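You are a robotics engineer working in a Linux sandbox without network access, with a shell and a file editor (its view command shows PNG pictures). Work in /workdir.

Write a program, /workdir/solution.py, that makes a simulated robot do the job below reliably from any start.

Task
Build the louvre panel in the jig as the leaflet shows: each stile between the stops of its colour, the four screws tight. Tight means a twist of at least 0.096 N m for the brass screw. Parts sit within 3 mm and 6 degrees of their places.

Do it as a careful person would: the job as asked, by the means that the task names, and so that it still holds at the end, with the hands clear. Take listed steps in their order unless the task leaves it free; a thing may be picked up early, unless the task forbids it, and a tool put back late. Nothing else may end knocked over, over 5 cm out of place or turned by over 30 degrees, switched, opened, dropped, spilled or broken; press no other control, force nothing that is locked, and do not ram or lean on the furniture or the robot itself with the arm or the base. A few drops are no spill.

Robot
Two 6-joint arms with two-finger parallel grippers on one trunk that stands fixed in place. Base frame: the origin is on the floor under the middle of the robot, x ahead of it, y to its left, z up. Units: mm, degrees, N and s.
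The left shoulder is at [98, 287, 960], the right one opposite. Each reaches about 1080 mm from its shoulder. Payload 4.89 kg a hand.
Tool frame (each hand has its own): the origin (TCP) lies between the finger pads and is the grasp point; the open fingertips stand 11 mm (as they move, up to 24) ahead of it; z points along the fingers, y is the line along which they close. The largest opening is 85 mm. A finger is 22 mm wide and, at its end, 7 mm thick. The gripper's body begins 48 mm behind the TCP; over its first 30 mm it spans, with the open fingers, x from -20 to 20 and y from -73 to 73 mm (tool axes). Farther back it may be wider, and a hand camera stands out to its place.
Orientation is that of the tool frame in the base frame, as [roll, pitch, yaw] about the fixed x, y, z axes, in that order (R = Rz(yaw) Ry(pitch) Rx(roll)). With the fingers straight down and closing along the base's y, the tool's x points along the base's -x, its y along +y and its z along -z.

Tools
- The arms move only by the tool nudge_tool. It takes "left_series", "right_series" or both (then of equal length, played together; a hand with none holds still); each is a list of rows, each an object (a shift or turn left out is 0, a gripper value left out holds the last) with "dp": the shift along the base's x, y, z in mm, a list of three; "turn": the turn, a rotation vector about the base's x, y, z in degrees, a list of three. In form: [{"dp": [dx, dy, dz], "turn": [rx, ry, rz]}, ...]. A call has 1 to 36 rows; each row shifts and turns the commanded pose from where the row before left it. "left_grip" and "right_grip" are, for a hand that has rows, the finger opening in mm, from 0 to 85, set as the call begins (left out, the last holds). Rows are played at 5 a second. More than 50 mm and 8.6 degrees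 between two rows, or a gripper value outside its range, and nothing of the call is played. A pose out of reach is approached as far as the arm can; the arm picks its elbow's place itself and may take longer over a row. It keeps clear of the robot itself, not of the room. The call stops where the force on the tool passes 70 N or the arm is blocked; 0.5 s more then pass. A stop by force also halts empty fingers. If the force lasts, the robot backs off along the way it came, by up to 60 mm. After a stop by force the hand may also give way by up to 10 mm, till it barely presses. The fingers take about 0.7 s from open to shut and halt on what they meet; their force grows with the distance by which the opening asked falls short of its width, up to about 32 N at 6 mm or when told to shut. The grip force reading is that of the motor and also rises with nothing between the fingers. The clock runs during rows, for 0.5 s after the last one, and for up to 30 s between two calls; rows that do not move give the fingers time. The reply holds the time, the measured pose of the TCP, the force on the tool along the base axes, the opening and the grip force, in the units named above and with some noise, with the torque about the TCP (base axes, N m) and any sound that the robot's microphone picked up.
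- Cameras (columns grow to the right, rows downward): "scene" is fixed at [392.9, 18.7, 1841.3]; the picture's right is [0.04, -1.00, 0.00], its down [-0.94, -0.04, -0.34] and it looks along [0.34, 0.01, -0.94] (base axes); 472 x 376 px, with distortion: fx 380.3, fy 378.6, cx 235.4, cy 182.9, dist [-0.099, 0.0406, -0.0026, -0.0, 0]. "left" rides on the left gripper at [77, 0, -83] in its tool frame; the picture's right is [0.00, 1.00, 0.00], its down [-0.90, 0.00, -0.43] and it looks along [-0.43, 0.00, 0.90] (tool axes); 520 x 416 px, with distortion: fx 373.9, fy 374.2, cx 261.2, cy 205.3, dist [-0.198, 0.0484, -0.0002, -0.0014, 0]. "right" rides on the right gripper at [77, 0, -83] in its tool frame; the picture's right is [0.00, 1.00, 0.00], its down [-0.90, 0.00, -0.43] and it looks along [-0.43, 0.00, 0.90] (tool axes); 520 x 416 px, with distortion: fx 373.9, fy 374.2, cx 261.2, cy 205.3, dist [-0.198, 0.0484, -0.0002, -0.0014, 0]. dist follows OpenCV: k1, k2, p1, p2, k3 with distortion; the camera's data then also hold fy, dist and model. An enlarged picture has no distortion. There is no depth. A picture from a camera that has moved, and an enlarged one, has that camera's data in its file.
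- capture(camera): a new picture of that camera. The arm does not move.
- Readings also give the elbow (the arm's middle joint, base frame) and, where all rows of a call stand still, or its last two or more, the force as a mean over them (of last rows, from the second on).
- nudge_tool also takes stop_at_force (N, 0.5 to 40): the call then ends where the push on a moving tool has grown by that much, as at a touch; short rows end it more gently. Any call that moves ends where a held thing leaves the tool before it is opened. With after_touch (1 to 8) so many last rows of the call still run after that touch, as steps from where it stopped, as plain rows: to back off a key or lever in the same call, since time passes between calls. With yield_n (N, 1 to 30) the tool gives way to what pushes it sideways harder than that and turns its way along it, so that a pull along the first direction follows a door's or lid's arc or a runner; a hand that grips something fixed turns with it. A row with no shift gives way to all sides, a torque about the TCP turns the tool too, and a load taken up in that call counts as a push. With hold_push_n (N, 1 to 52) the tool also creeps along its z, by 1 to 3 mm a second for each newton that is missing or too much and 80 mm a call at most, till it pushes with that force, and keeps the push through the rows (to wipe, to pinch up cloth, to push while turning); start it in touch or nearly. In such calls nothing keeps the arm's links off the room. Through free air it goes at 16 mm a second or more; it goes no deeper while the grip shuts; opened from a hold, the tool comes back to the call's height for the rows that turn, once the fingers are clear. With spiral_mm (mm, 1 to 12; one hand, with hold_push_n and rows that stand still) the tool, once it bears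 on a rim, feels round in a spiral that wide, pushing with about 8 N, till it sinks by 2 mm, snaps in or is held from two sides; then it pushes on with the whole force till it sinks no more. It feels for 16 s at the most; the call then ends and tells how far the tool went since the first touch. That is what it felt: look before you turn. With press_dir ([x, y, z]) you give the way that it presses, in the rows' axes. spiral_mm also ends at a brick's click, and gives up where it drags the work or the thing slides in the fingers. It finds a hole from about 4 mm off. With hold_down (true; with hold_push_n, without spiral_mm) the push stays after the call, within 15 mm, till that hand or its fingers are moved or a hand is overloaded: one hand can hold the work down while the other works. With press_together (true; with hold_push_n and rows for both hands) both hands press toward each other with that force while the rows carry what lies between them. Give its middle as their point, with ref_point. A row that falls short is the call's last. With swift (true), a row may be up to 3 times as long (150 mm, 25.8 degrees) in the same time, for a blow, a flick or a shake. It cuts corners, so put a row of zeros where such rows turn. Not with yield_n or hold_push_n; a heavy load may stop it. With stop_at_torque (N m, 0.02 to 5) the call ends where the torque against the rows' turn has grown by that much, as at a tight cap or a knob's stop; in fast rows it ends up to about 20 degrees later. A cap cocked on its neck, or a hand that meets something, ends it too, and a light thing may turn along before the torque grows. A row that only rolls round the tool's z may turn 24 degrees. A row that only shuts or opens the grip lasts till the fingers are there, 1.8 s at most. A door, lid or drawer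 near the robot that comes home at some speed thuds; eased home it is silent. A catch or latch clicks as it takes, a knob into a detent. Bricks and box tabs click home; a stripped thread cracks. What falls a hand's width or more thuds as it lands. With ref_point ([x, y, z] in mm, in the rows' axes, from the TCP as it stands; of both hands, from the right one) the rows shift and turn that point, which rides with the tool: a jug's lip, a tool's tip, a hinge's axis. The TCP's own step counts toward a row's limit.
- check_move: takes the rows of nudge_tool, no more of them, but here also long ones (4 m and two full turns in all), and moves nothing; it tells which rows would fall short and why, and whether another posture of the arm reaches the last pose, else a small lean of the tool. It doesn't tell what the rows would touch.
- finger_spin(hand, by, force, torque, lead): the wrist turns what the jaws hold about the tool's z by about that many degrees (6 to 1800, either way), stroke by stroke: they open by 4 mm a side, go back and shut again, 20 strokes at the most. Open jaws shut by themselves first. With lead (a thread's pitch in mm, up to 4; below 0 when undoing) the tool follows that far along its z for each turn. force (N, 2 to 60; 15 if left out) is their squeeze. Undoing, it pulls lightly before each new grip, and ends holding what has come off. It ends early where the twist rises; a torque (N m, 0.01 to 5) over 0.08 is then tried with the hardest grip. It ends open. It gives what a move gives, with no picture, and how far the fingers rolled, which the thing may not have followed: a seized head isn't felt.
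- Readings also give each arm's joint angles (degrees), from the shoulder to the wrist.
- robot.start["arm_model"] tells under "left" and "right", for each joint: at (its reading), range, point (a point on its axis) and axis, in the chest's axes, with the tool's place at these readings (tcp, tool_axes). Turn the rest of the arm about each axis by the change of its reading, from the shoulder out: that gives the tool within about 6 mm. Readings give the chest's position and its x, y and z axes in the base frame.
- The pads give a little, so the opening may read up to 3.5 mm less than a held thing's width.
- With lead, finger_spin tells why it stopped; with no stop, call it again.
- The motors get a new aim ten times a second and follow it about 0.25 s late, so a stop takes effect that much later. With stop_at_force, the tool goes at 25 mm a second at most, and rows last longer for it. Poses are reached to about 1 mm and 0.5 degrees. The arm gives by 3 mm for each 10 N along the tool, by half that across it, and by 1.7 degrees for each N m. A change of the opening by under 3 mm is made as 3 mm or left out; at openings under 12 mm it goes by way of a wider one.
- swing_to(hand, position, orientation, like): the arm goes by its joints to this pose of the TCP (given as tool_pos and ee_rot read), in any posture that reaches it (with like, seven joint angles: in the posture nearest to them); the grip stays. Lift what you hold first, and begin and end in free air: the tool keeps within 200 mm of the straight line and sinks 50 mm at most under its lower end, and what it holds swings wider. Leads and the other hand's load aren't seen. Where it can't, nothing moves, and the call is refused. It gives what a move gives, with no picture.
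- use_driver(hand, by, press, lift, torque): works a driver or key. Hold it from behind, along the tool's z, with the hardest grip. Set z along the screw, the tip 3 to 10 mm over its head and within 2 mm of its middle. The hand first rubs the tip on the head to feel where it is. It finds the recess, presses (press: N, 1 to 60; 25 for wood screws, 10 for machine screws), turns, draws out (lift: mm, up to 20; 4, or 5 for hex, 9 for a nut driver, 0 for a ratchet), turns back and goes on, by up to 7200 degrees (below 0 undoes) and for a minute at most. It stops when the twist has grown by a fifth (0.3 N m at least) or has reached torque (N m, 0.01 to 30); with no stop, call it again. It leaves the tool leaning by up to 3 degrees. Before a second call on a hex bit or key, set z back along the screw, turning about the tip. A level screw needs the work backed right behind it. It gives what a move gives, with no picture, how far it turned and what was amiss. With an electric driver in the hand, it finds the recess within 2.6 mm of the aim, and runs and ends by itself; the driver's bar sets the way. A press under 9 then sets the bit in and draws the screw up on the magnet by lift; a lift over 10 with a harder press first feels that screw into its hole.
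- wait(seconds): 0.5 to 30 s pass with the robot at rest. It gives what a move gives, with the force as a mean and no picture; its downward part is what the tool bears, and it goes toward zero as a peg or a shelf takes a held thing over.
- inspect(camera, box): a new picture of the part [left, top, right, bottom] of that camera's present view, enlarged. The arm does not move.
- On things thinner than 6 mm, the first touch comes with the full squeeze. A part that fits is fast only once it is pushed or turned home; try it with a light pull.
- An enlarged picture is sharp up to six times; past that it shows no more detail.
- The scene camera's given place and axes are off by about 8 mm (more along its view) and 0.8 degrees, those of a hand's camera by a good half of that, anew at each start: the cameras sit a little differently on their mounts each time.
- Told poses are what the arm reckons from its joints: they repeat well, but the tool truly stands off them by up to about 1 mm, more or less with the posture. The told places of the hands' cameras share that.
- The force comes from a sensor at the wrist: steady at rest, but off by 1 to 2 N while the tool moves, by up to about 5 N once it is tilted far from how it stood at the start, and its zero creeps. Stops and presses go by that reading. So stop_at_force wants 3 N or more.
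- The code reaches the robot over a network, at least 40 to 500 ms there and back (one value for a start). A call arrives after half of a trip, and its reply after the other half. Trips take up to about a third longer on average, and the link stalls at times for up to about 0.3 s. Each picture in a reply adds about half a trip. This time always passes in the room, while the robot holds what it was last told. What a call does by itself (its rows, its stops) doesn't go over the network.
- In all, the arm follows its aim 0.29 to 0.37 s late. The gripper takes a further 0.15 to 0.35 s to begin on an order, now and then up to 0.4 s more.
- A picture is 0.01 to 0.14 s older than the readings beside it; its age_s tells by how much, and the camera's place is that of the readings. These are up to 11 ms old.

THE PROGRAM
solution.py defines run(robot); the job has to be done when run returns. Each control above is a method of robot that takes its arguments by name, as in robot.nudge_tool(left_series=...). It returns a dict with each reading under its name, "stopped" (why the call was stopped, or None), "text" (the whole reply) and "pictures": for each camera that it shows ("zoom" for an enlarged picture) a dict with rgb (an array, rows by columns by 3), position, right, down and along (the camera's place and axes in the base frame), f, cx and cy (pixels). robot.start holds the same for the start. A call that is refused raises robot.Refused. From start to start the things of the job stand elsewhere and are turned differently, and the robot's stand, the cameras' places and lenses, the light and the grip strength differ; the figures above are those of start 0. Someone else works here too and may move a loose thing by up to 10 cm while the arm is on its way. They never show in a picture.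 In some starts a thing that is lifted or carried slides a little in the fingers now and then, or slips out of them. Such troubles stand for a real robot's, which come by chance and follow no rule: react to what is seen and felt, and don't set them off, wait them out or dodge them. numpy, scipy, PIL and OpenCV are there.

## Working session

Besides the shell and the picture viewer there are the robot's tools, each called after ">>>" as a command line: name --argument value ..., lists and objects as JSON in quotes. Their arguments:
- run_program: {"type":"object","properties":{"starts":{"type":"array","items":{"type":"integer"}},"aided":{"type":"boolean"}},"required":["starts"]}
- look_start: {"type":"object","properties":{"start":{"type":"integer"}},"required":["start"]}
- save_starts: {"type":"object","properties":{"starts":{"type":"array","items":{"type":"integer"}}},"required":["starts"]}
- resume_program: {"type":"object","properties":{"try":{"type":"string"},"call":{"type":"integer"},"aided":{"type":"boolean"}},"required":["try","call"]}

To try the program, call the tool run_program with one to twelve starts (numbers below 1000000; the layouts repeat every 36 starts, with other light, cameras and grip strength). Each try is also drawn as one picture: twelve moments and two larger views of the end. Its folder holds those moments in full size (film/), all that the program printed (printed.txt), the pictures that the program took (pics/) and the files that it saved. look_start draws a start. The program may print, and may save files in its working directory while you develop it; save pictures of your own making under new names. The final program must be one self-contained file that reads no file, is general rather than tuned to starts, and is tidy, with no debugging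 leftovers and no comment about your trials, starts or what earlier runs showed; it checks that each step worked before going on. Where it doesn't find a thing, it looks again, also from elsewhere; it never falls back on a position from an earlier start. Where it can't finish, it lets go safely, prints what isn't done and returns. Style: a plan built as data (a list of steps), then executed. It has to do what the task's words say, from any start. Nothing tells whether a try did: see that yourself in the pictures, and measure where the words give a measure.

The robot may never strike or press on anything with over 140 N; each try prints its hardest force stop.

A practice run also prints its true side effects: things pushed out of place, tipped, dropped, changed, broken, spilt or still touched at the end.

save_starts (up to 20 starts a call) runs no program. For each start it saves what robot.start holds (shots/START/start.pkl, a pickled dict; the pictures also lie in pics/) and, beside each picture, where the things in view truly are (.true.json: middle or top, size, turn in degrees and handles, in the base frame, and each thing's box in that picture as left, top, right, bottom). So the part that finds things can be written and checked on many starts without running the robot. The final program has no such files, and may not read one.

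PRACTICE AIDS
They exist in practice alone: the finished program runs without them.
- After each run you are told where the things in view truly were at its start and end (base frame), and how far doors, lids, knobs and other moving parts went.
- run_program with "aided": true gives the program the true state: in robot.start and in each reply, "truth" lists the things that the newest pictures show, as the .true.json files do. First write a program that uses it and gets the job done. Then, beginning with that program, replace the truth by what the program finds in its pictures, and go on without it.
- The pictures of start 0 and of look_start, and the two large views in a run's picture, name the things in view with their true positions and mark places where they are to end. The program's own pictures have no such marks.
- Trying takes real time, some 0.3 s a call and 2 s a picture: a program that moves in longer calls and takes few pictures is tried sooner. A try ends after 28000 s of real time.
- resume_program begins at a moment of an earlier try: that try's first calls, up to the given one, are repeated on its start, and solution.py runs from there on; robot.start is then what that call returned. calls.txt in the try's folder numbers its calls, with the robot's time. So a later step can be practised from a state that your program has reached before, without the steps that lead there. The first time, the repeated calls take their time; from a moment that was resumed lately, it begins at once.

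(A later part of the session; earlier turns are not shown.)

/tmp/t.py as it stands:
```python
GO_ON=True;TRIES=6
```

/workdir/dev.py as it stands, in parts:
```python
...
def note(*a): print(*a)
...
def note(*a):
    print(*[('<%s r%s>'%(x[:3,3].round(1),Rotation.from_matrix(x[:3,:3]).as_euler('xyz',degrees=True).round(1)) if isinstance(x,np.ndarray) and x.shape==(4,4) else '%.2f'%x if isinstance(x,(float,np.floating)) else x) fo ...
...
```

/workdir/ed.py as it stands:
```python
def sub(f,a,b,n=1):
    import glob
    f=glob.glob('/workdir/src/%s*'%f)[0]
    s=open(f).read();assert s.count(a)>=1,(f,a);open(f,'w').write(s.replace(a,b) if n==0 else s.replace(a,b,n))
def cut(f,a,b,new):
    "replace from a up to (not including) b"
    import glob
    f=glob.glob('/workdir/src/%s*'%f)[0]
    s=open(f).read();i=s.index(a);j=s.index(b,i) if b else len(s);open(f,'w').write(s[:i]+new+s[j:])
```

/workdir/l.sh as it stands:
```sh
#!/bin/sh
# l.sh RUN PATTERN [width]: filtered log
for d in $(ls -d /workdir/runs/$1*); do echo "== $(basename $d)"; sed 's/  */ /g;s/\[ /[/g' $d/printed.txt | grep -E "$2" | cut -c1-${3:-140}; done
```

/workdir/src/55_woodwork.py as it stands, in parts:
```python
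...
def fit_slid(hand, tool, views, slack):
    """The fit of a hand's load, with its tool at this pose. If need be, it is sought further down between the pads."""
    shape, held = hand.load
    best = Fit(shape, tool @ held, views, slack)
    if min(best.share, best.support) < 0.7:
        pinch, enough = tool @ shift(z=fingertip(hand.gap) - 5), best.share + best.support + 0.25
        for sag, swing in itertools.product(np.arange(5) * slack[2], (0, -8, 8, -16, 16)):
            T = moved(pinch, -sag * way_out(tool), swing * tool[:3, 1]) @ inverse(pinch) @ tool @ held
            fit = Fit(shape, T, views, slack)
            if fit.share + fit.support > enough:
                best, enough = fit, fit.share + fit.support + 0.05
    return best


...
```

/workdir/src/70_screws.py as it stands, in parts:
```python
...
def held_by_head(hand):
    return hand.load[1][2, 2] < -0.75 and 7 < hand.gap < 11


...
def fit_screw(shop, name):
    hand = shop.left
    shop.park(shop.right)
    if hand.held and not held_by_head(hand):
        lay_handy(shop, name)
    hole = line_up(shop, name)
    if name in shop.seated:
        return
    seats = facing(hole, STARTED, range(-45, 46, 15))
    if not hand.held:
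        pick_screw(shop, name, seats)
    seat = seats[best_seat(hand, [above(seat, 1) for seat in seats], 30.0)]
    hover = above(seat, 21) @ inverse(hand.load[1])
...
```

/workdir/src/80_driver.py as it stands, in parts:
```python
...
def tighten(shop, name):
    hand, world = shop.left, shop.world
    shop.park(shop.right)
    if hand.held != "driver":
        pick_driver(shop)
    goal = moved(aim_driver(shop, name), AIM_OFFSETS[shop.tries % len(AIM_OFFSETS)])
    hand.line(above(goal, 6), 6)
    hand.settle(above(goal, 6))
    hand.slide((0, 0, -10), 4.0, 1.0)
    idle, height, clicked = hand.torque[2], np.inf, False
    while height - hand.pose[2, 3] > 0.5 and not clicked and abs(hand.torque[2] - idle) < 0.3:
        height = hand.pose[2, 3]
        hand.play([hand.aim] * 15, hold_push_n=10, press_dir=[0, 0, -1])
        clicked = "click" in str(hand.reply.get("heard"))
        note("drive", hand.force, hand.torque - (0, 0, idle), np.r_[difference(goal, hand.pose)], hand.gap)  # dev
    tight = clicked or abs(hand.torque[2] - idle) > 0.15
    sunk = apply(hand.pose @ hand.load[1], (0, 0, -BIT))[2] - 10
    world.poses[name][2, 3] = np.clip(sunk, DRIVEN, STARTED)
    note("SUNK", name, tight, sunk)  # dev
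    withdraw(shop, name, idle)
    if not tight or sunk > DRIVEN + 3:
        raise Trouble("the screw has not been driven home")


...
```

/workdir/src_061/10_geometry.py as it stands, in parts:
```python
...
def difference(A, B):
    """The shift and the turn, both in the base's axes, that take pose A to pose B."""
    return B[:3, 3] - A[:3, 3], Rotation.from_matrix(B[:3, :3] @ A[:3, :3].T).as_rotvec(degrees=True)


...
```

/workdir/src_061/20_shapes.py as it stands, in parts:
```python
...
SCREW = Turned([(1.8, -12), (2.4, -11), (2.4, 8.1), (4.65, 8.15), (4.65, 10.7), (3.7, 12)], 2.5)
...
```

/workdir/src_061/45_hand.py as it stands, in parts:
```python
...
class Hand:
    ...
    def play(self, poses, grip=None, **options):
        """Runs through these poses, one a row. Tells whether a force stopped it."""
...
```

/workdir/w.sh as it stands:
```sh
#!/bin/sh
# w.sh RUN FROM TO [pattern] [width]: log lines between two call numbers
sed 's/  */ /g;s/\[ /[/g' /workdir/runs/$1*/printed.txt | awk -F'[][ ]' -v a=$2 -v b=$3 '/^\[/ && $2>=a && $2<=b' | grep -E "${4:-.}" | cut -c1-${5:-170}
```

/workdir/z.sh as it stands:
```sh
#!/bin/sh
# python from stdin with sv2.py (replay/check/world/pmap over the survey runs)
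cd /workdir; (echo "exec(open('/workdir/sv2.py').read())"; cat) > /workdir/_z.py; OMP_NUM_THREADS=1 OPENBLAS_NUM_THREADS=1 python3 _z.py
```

```bash
cd /workdir && ./w.sh 061_start300 615 935 'load|screw down|TROUBLE|DONE|STANDS|gripped' 130 | head -90
```

```text
[627 1256] gripped 8.60 [-1.34 -0.46 -0.29] [-0.02 0.28 -1.04 -0.01 0.12 0.15]
[633 1266] load 8.60 0.91 0.79 [0.59 2.88 -0.55 16.67 -3.38 0.03]
[637 1273] screw down 0 0 [-0.3 0.8 0. ] [0.23 -0.79 7.21 -0.01 0.14 0.03]
[640 1276] load 8.60 0.87 0.66 [0.05 0.05 0.18 -0.12 -0.38 -0. ]
[643 1282] screw down -1 0 [-0.8 0.4 0.4] [0.18 -0.26 7.49 -0.13 -0.24 0.03]
[646 1285] load 8.60 0.83 0.68 [0.03 -0.01 0. 0.11 -0.09 0. ]
[650 1292] screw down 1 0 [0. 0.2 0.1] [-0.13 -0.37 7.2 0.11 0.35 0.01]
[653 1294] load 8.60 0.76 0.52 [0.04 -0.03 -0.02 -0.24 0.47 0. ]
[655 1299] screw down 0 1 [-0.5 0.4 0.4] [0.32 -0.09 7.26 -0.34 -0.26 0.03]
[658 1302] load 8.60 0.82 0.63 [-0.02 0.03 0.08 0.36 -0.49 0. ]
[660 1307] screw down 0 -1 [-0.2 0.5 0.3] [0.11 -0.46 7.46 0.15 -0.06 0.02]
[663 1310] load 8.60 0.80 0.58 [-0. -0.02 -0.02 -0.28 0.22 -0. ]
[666 1316] screw down 0 0 [-0.5 0.9 0. ] [-0.41 -0.43 7.52 -0.13 0.16 0.02]
[669 1318] load 8.60 0.81 0.62 [0.01 -0.02 -0.04 0.04 0.04 0. ]
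[671 1323] screw down -2 0 [-0.5 0.3 0.6] [-0.08 -0.43 7.18 -0.09 0.2 0.02]
[674 1326] load 8.60 0.95 0.88 [-0.6 -2.68 0.4 -16.51 4.63 -0.09]
[676 1331] screw down 2 0 [-1.3 0.7 -0.1] [0.12 0.33 8.15 -0.29 0.1 0.04]
[679 1334] load 8.60 0.81 0.58 [0.03 0.01 0.06 -0.01 -2.18 0.01]
[681 1338] screw down 1 1 [-1. 0.1 0.5] [0.33 0.21 8.49 -0.02 -0.07 0.02]
[684 1341] load 8.60 0.78 0.53 [0.58 3.07 -0.28 15.23 -2.29 -0.17]
[686 1346] screw down -1 -1 [-0.3 -0.2 0.5] [0.63 -0.59 6.71 -0.05 -0.19 -0.19]
[689 1349] load 8.60 0.73 0.67 [-0.68 -2.95 -1.39 -16.45 5.32 -0.21]
[693 1357] screw down 1 -1 [-1.4 0.5 -0.1] [-0.21 0.19 5.69 0.33 -0.02 0.15]
[696 1359] load 8.60 0.60 0.40 [-0.57 -3.57 -1.3 -15.96 1.53 -0.26]
[698 1365] screw down -1 1 [-1.9 0.1 -0.6] [0.29 0.11 4.57 -0.08 -0.16 -0.03]
[701 1368] load 8.60 0.66 0.35 [-0.06 0.05 0.39 -0. -0.08 0. ]
[703 1373] screw down 0 2 [-2.4 -0.2 -0.2] [-0.9 -0. 4.86 -0.08 -0.24 -0.03]
[706 1376] load 8.60 0.69 0.38 [-0.01 0.01 0.08 -0.11 0.01 -0. ]
[708 1381] screw down 0 -2 [-2.1 0.3 0. ] [-0.55 -0.18 4.26 -0.2 -0.23 -0.03]
[710 1383] TROUBLE stand screw 3 in its hole the screw does not enter its hole None None
[720 1405] load 8.60 0.68 0.45 [0.02 -0.01 0.05 0.48 -0.18 0. ]
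[724 1413] screw down 0 0 [2. 0.8 3.1] [0.18 -0.11 4.8 -0.33 0.12 0.1 ]
[727 1416] load 8.60 0.68 0.45 [0.02 0. -0. 0.07 -0.17 0. ]
[729 1422] screw down -1 0 [2.1 -0.2 3. ] [0.13 -0.12 4.77 -0.25 -0.04 0.11]
[732 1424] load 8.60 0.72 0.43 [0.01 -0.02 -0. -0.38 -0.15 -0. ]
[736 1432] screw down 1 0 [2. -0.4 3. ] [-0.29 0.1 4.63 0.02 -0.31 0.05]
[739 1435] load 8.60 0.75 0.45 [-0. 0. -0.03 0.08 0.29 0. ]
[741 1440] screw down 0 1 [1.5 -0.7 2.7] [0.24 -0.12 4.95 0.1 -0.02 0.05]
[744 1443] load 8.60 0.71 0.37 [0. 0.01 -0.01 0.27 0.24 0. ]
[748 1451] screw down 0 -1 [1.9 0. 3.1] [0.67 -0.32 4.59 -0.41 -0.34 0.1 ]
[751 1454] load 8.60 0.73 0.37 [-0. -0.04 -0.02 -0.75 0.27 -0.01]
[754 1460] screw down 0 0 [2. -0.2 3.2] [-0.07 0.1 4.7 -0.03 0.12 0.13]
[757 1463] load 8.60 0.74 0.38 [0.01 0.01 0.03 0.29 0.04 -0. ]
[759 1469] screw down -2 0 [1.9 -0.1 3.2] [-0.31 0.07 4.64 0.26 0.16 0.12]
[762 1472] load 8.60 0.70 0.30 [-0. -0. -0.03 -0. 0.26 0. ]
[766 1479] screw down 2 0 [1.1 0. 2.8] [-0.49 0.15 4.36 0.13 -0.26 0.13]
[769 1482] load 8.60 0.73 0.45 [-0. 0.06 -0.03 1.21 0.34 0.01]
[771 1488] screw down 1 1 [1.7 0. 2.8] [-0.37 -0.65 4.63 -0.2 -0.04 0.11]
[774 1490] load 8.60 0.70 0.49 [0.01 0.03 -0.01 0.29 -0.04 0. ]
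[776 1496] screw down -1 -1 [2. 0.3 2.7] [0.56 -0.5 4.63 0.1 -0.08 0.11]
[779 1499] load 8.60 0.73 0.40 [-0. -0.01 -0.02 -0.11 0.16 0. ]
[781 1504] screw down 1 -1 [1.9 0.1 2.9] [-0.3 -0.15 4.22 -0.01 0.07 0.11]
[784 1507] load 8.60 0.75 0.46 [0.02 -0.01 0.07 -0.3 -0.09 -0. ]
[788 1515] screw down -1 1 [1.9 0.6 3.1] [-0.13 0.64 4.56 -0.31 -0.02 0.11]
[791 1518] load 8.60 0.63 0.36 [0.01 0. 0.01 0.27 0.01 0. ]
[795 1526] screw down 0 2 [2.1 -0.3 2.9] [-0.53 0.4 4.39 -0.04 -0.01 0.11]
[798 1528] load 8.60 0.66 0.42 [0.01 -0.01 -0.01 -0.04 -0.01 -0. ]
[800 1534] screw down 0 -2 [2. 0.4 2.8] [0.23 -0.18 4.37 -0.08 -0.02 0.11]
[802 1536] TROUBLE stand screw 3 in its hole the screw does not enter its hole None None
[812 1558] load 8.60 0.75 0.48 [0.03 0.02 0.08 0.01 -0.24 -0. ]
[814 1563] screw down 0 0 [2.3 0.7 3.1] [0.46 -0.24 4.5 0.17 0.1 0. ]
[817 1566] load 8.60 0.72 0.43 [-0.02 -0.01 -0.14 -0.22 0.42 0. ]
[819 1571] screw down -1 0 [2.4 -0.3 2.8] [-0.35 -0.07 4.23 -0.18 -0.18 0. ]
[822 1574] load 8.60 0.65 0.40 [0.01 -0.02 0.04 -0.35 0.06 -0. ]
[825 1581] screw down 1 0 [1.2 0. 2.8] [0.59 0.05 4.57 -0.17 0.02 0.03]
[828 1584] load 8.60 0.67 0.42 [0.01 -0.01 0.02 0.03 0.03 -0. ]
[831 1590] screw down 0 1 [2.2 0.4 3. ] [0.42 -0.07 4.5 -0.15 0.05 0.03]
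[834 1593] load 8.60 0.69 0.41 [0.01 -0. 0.01 -0.06 -0.02 -0. ]
[836 1598] screw down 0 -1 [1.6 -0.3 2.6] [0.49 0.68 4.5 -0.21 0.03 0.03]
[839 1601] load 8.60 0.71 0.40 [-0. 0.01 -0.05 0.2 0.28 -0. ]
[843 1609] screw down 0 0 [1.4 -0.1 3.1] [-0.5 0.25 4.72 -0.01 0.31 0.03]
[846 1612] load 8.60 0.74 0.42 [0.03 -0.02 0.07 -0.21 -0.23 0. ]
[850 1620] screw down -2 0 [2.5 0.2 3.1] [0.88 0.83 4.43 -0.22 0.07 0.03]
[853 1622] load 8.60 0.67 0.39 [0. -0.01 -0.04 0.01 0.07 -0. ]
[855 1628] screw down 2 0 [2.3 0.2 2.4] [-0.68 -1.11 4.61 -0.21 0.14 -0.07]
[858 1631] load 8.60 0.62 0.31 [-0.01 0.05 -0.11 0.89 0.3 -0.01]
[862 1638] screw down 1 1 [1.6 -0.5 3.3] [-0.3 0.63 4.49 0.29 0.1 -0. ]
[865 1641] load 8.60 0.71 0.52 [0.01 -0.02 0.04 -0.1 0.03 0. ]
[867 1647] screw down -1 -1 [1. 0.2 2.5] [-0.07 0.1 4.33 0.08 0.04 -0.06]
[870 1650] load 8.60 0.75 0.43 [-0. -0.01 0.01 -0.41 0.33 -0. ]
[874 1658] screw down 1 -1 [0.9 0.3 3.7] [-0.55 0.21 4.28 0.23 -0.24 0. ]
[877 1660] load 8.60 0.72 0.43 [-0.03 -0.02 -0.25 -0.05 0.3 0. ]
[879 1666] screw down -1 1 [1. 0. 3.3] [0.23 0.05 4.38 0.15 -0.04 0. ]
[882 1668] load 8.60 0.63 0.37 [0.01 0.04 -0.03 0.67 0.07 -0. ]
[884 1674] screw down 0 2 [2.2 1.1 3.2] [-0.6 0.05 4.1 0.1 0.17 -0.03]
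[887 1677] load 8.60 0.71 0.49 [0.02 -0.01 0.14 -0.09 0.1 0. ]
[891 1685] screw down 0 -2 [1.7 0. 3.9] [-0.01 0.45 3.85 0.11 0.35 0.03]
[893 1686] TROUBLE stand screw 3 in its hole the screw does not enter its hole None None
[903 1707] load 8.60 0.55 0.37 [-0.01 0.06 -0.22 1.11 0.08 -0. ]
[907 1714] screw down 0 0 [2.5 0. 2.9] [0.29 -0.02 4.1 -0.18 -0.13 -0.11]
```

```bash
cd /workdir && for s in 300 303; do ./l.sh 061_start$s 'drive |SUNK|TROUBLE tighten' 150 | head -24; done
```

```text
== 061_start300
[1076 2024] drive [2.94 1.18 5.74] [-0.07 0.46 -0.01] [-0.89 0.51 -3.48 -0.22 -0.21 -0.07] 42.10
[1077 2028] drive [2.83 0.68 6. ] [-0.1 0.44 0.02] [-0.89 0.61 -6.48 -0.23 -0.09 -0.04] 42.10
[1078 2032] drive [2.77 0.74 5.98] [-0.05 0.43 0.05] [-1.09 0.51 -9.48 -0.17 -0.13 0.03] 42.10
[1079 2036] drive [2.45 0.73 6. ] [-0.01 0.43 0.07] [-1.09 0.41 -11.78 -0.17 -0.13 0.03] 42.10
[1080 2040] drive [2.27 0.51 6.48] [-0.16 0.44 0.47] [-0.89 0.81 -13.38 -0.28 -0.05 0.68] 42.10
[1080 2040] SUNK screw 1 True 787.63
[1107 2098] drive [2.3 0.68 5.96] [0.02 0.41 0.05] [-0.89 0.29 -3.72 -0.09 -0.18 0. ] 42.10
[1108 2102] drive [2.74 0.53 6.2 ] [0.02 0.41 0.05] [-0.89 0.39 -6.02 -0.13 -0.27 0. ] 42.10
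[1109 2106] drive [2.49 0.69 6.15] [0.02 0.26 0.07] [-0.69 0.19 -8.82 -0.03 -0.21 0.07] 42.10
[1110 2110] drive [2.59 0.63 6. ] [0.01 0.28 0.04] [-1.09 0.39 -11.52 -0.03 -0.21 0.07] 42.10
[1111 2114] drive [2.67 0.62 5.98] [-0.19 0.38 0.39] [-0.89 0.59 -14.32 -0.25 -0.21 0.66] 42.10
[1111 2114] SUNK screw 2 True 786.93
[1137 2167] drive [1.61 0.81 5.74] [-0.12 0.54 -0.01] [-0.85 -0.05 -4.38 -0.28 0.1 0.01] 42.10
[1138 2170] drive [1.68 0.13 6.16] [-0.1 0.56 0.02] [-0.75 0.35 -7.08 -0.34 0.03 0.01] 42.10
[1139 2174] drive [2.01 -0.52 6.07] [-0.15 0.5 0.07] [-0.65 0.55 -9.68 -0.39 0.07 0.04] 42.10
[1140 2178] drive [2.26 -0.31 6. ] [-0.19 0.5 0.02] [-0.65 0.45 -12.48 -0.41 -0.05 0.01] 42.10
[1141 2182] drive [2.62 0.19 6.3 ] [-0.2 0.6 0.14] [-0.45 0.45 -14.28 -0.34 0.03 0.41] 42.10
[1142 2186] drive [2.52 0.75 6.64] [-0.16 0.56 0.15] [-0.75 0.25 -14.28 -0.35 -0.09 0.28] 42.10
[1142 2186] SUNK screw 3 False 786.75
[1154 2208] TROUBLE tighten screw 3 the screw has not been driven home None None
[1171 2242] drive [1.69 1.41 6.25] [-0.07 0.49 0.18] [0.05 -0.09 -2.51 -0.24 -0.06 0.35] 42.10
[1172 2246] drive [1.97 0.97 6.8 ] [-0.06 0.52 0.63] [0.15 0.21 -2.51 -0.29 -0.02 1.18] 42.10
[1172 2246] SUNK screw 3 True 786.73
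== 061_start303
[831 1592] drive [-2.12 1.73 5.91] [-0.09 -0.11 0. ] [-0.49 0.48 -3.56 -0.1 -0.17 -0. ] 42.00
[832 1595] drive [-2. 1.66 6.23] [-0.11 -0.05 -0.04] [-0.79 0.48 -6.16 -0.15 -0.26 -0. ] 42.00
[833 1599] drive [-2. 1.62 6.28] [-0.07 -0.05 0. ] [-0.79 0.38 -8.66 -0.15 -0.26 0.1 ] 42.00
[834 1603] drive [-1.87 1.61 6.27] [-0.06 -0.05 0. ] [-0.99 0.88 -11.56 -0.15 -0.26 -0. ] 42.00
[835 1607] drive [-1.92 1.33 6.45] [-0.12 -0.12 0.37] [-0.79 0.78 -13.76 -0.28 -0.19 0.46] 42.00
[835 1607] SUNK screw 1 True 786.75
[863 1663] drive [-3.65 1.91 6.25] [-0.29 0.1 -0.01] [-0.76 0.39 -3.02 -0.25 -0.22 -0.04] 42.00
[864 1667] drive [-3.4 1.93 6.38] [-0.33 -0.06 -0.02] [-0.56 0.49 -5.42 -0.36 -0.28 -0.01] 42.00
[865 1671] drive [-3.36 1.84 6.19] [-0.33 0.02 -0.01] [-0.66 0.59 -8.12 -0.36 -0.28 -0.11] 42.00
[866 1675] drive [-3.45 1.58 6.2 ] [-0.35 -0.13 0.03] [-0.76 0.69 -11.02 -0.33 -0.4 -0.04] 42.00
[867 1679] drive [-3.22 1.19 6.42] [-0.37 0.04 0.34] [-1.06 0.99 -13.02 -0.39 -0.38 0.49] 42.00
[867 1679] SUNK screw 2 True 786.64
[892 1730] drive [-2.4 1.54 6.25] [-0.02 -0.16 0.04] [-0.41 0.57 -3.74 -0.06 -0.2 0.07] 42.00
[893 1733] drive [-2.26 1.47 6.49] [-0.06 -0.14 0. ] [-0.41 0.27 -5.44 -0.12 -0.16 -0. ] 42.00
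[894 1737] drive [-2.36 1.69 6.71] [-0.02 -0.1 0. ] [-0.41 0.17 -5.54 -0.06 -0.2 0.07] 42.00
[894 1737] SUNK screw 3 False 795.15
[905 1757] TROUBLE tighten screw 3 the screw has not been driven home None None
[923 1789] drive [-2.64 2.16 5.81] [-0.05 0. 0.02] [-0.54 0.39 -4.36 -0.18 -0.11 0.03] 42.00
[924 1793] drive [-2.59 2.13 6.33] [-0.04 -0.14 0.08] [-0.54 -0.01 -6.96 -0.12 -0.16 0.1 ] 42.00
[925 1797] drive [-2.41 1.83 6.15] [0. -0.08 0.08] [-0.64 0.09 -9.36 -0.12 -0.16 0.1 ] 42.00
[926 1801] drive [-2.68 1.77 6.58] [-0.11 -0.07 0.33] [-0.44 0.39 -9.76 -0.24 -0.07 0.56] 42.00
[926 1801] SUNK screw 3 True 786.76
[952 1854] drive [-2.77 2.53 5.97] [-0.1 -0.04 0.01] [-0.92 -0.04 -3.08 -0.04 -0.21 -0.03] 42.00
```

```bash
cd /workdir && python3 - <<'E'
from ed import *
cut('80','    idle, height, clicked = hand.torque[2], np.inf, False','    tight = clicked','''    idle, clicked = hand.torque[2], False
    for push in (13, 18):
        height = np.inf
        while height - hand.pose[2, 3] > 0.5 and not clicked and abs(hand.torque[2] - idle) < 0.3:
            height = hand.pose[2, 3]
            hand.play([hand.aim] * 15, hold_push_n=push, press_dir=[0, 0, -1])
            clicked = "click" in str(hand.reply.get("heard"))
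            note("drive", push, hand.force, hand.torque - (0, 0, idle), np.r_[difference(goal, hand.pose)], hand.gap)  # dev
''')
sub('55','''    if min(best.share, best.support) < 0.7:
''','''    if best.share < 0.5 or (best.support < 0.7 and shape is not SCREW):
''')
sub('70','''    if hand.held and not held_by_head(hand):
''','''    if hand.held and (shop.tries % 2 == 0 or not held_by_head(hand)):
''')
E
cat r.sh mk.sh; time ./z.sh < sim_b.py 2>&1 | tail -30
```

```text
#!/bin/sh
# r.sh RUN STEP [extra python]: dev build that resumes RUN before plan step STEP; prints the call number. r.sh - : full dev build
cd /workdir
if [ "$1" = "-" ]; then echo "$2" > /tmp/t.py; else
f=$(ls /workdir/runs/$1*/ck_$(printf %02d $2).pkl | tail -1)
printf "RESUME=('$f',$2)\n$3\n" > /tmp/t.py
python3 -c "import pickle;print('$f',pickle.load(open('$f','rb'))['calls'])"; fi
./mk.sh /tmp/t.py
#!/bin/sh
# usage: mk.sh [dev files]; with no argument builds the final program (lines ending in "# dev" dropped)
cd /workdir
if [ $# -eq 0 ]; then cat src/*.py | grep -v '# dev$' > solution.py; else cat src/*.py devlib.py "$@" > solution.py; fi
python3 -c "import ast;ast.parse(open('/workdir/solution.py').read())"
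39 [867.0, 453.0] 69 (11,) ((7.4), 24.0, 34.0) ([161, 250], -90) ((2.6), 9.0, 19.0) ([161, 460], -105) ((0.9), 9.0, 19.0) TAKEN
41 [849.0, 381.0] 132 (11,) ((6.1), 18.0, 28.0) ([101, 370], -105) ((1.0), 9.0, 19.0) TAKEN
41 [885.0, 300.0] -34 (11,) ((3.3), 18.0, 28.0) ([141, 370], -105) ((2.0), 9.0, 19.0) TAKEN
43 [974.0, 316.0] -32 ((6.6), 24.0, 34.0) ([62, 399], -90) ((2.0), 9.0, 19.0) TAKEN
44 [877.0, 141.0] 177 ((3.0), 24.0, 34.0) ([-120, 279], -120) ((1.1), 9.0, 19.0) TAKEN
45 [873.0, 93.0] -169 ((3.0), 24.0, 34.0) ([-120, 460], -120) ((3.4), 9.0, 19.0) TAKEN
46 [935.0, 79.0] 177 ((2.7), 9.0, 19.0) ([-41, 189], 90) ((2.6), 9.0, 19.0) TAKEN
47 [884.0, 371.0] -67 ((2.8), 9.0, 19.0) ([-120, 280], -120) ((1.1), 9.0, 19.0) TAKEN
51 [933.0, 346.0] -133 ((3.2), 9.0, 19.0) TAKEN
52 [868.0, 232.0] -112 (11,) ((2.6), 18.0, 28.0) ([81, 310], -105) ((1.9), 9.0, 19.0) TAKEN
53 [926.0, 392.0] 140 ((3.8), 9.0, 19.0) ([119, 431], -105) ((2.2), 9.0, 19.0) TAKEN
53 [950.0, 20.0] -148 ((6.1), 9.0, 19.0) ([79, 401], -90) ((2.1), 9.0, 19.0) TAKEN
54 [969.0, 478.0] -45 ((2.5), 9.0, 19.0) ([181, 249], 90) ((8.0), 9.0, 19.0) TAKEN
55 [1044.0, 405.0] -89 (11,) ((8.6), 24.0, 34.0) ([80, 369], -90) ((2.5), 9.0, 19.0) TAKEN
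56 [1035.0, 273.0] -23 (11,) ((14.1), 24.0, 34.0) ([59, 281], 0) ((5.6), 24.0, 34.0) ([58, 431], -105) ((2.2), 9.0, 19.0) TAKEN
57 [976.0, 384.0] -92 (11,) ((9.8), 9.0, 19.0) ([40, 220], 45) ((0.8), 9.0, 19.0) ([-40, 430], -90) ((2.8), 9.0, 19.0) TAKEN
59 [859.0, 404.0] -167 ((2.3), 9.0, 19.0) ([80, 370], -90) ((1.0), 9.0, 19.0) TAKEN
59 [941.0, 96.0] -46 ((1.2), 9.0, 19.0) ([80, 370], -105) ((1.0), 9.0, 19.0) TAKEN
61 [930.0, 544.0] 168 (11,) ((13.1), 24.0, 34.0) ([61, 219], 45) ((0.8), 9.0, 19.0) ([81, 339], -105) ((1.2), 9.0, 19.0) TAKEN
63 [954.0, 394.0] 179 (11,) ((1.9), 9.0, 19.0) ([178, 341], -105) ((3.3), 9.0, 19.0) TAKEN
64 [882.0, 361.0] -107 ((2.9), 9.0, 19.0) TAKEN
65 [894.0, 283.0] -166 ((4.4), 9.0, 19.0) TAKEN
67 [956.0, 403.0] 155 ((8.8), 24.0, 34.0) ([-120, 460], -120) ((2.3), 9.0, 19.0) TAKEN
68 [1060.0, 370.0] -134 (11,) ((8.4), 18.0, 28.0) ([80, 400], -90) ((1.1), 9.0, 19.0) TAKEN
68 [876.0, 264.0] 7 ((1.2), 9.0, 19.0) ([80, 340], -90) ((1.1), 9.0, 19.0) TAKEN
69 [1021.0, 277.0] -63 (11,) ((10.7), 24.0, 34.0) ([-101, 430], -60) ((5.1), 9.0, 19.0) TAKEN
69 [927.0, 95.0] -143 (11,) ((3.6), 24.0, 34.0) ([39, 190], 15) ((2.2), 9.0, 19.0) ([-81, 430], -75) ((2.6), 9.0, 19.0) TAKEN
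70 [869.0, 481.0] 34 ((4.7), 9.0, 19.0) ([79, 340], -90) ((2.6), 9.0, 19.0) TAKEN
70 [840.0, 242.0] -2 ((4.2), 24.0, 34.0) ([79, 340], -90) ((2.6), 9.0, 19.0) TAKEN
71 [955.0, 306.0] 24 (11,) ((3.8), 18.0, 28.0) ([-60, 190], 30) ((2.6), 9.0, 19.0) TAKEN
real	2m29.528s
user	4m46.250s
sys	0m8.103s
```

```bash
cd /workdir && ./r.sh - "TRIES=8" && rm -rf src_063 && cp -r src src_063 && python3 -c "
import importlib.util,sys
s=importlib.util.spec_from_file_location('s','/workdir/solution.py');m=importlib.util.module_from_spec(s);s.loader.exec_module(m);print(len(m.PLAN))"
```

```text
29
```

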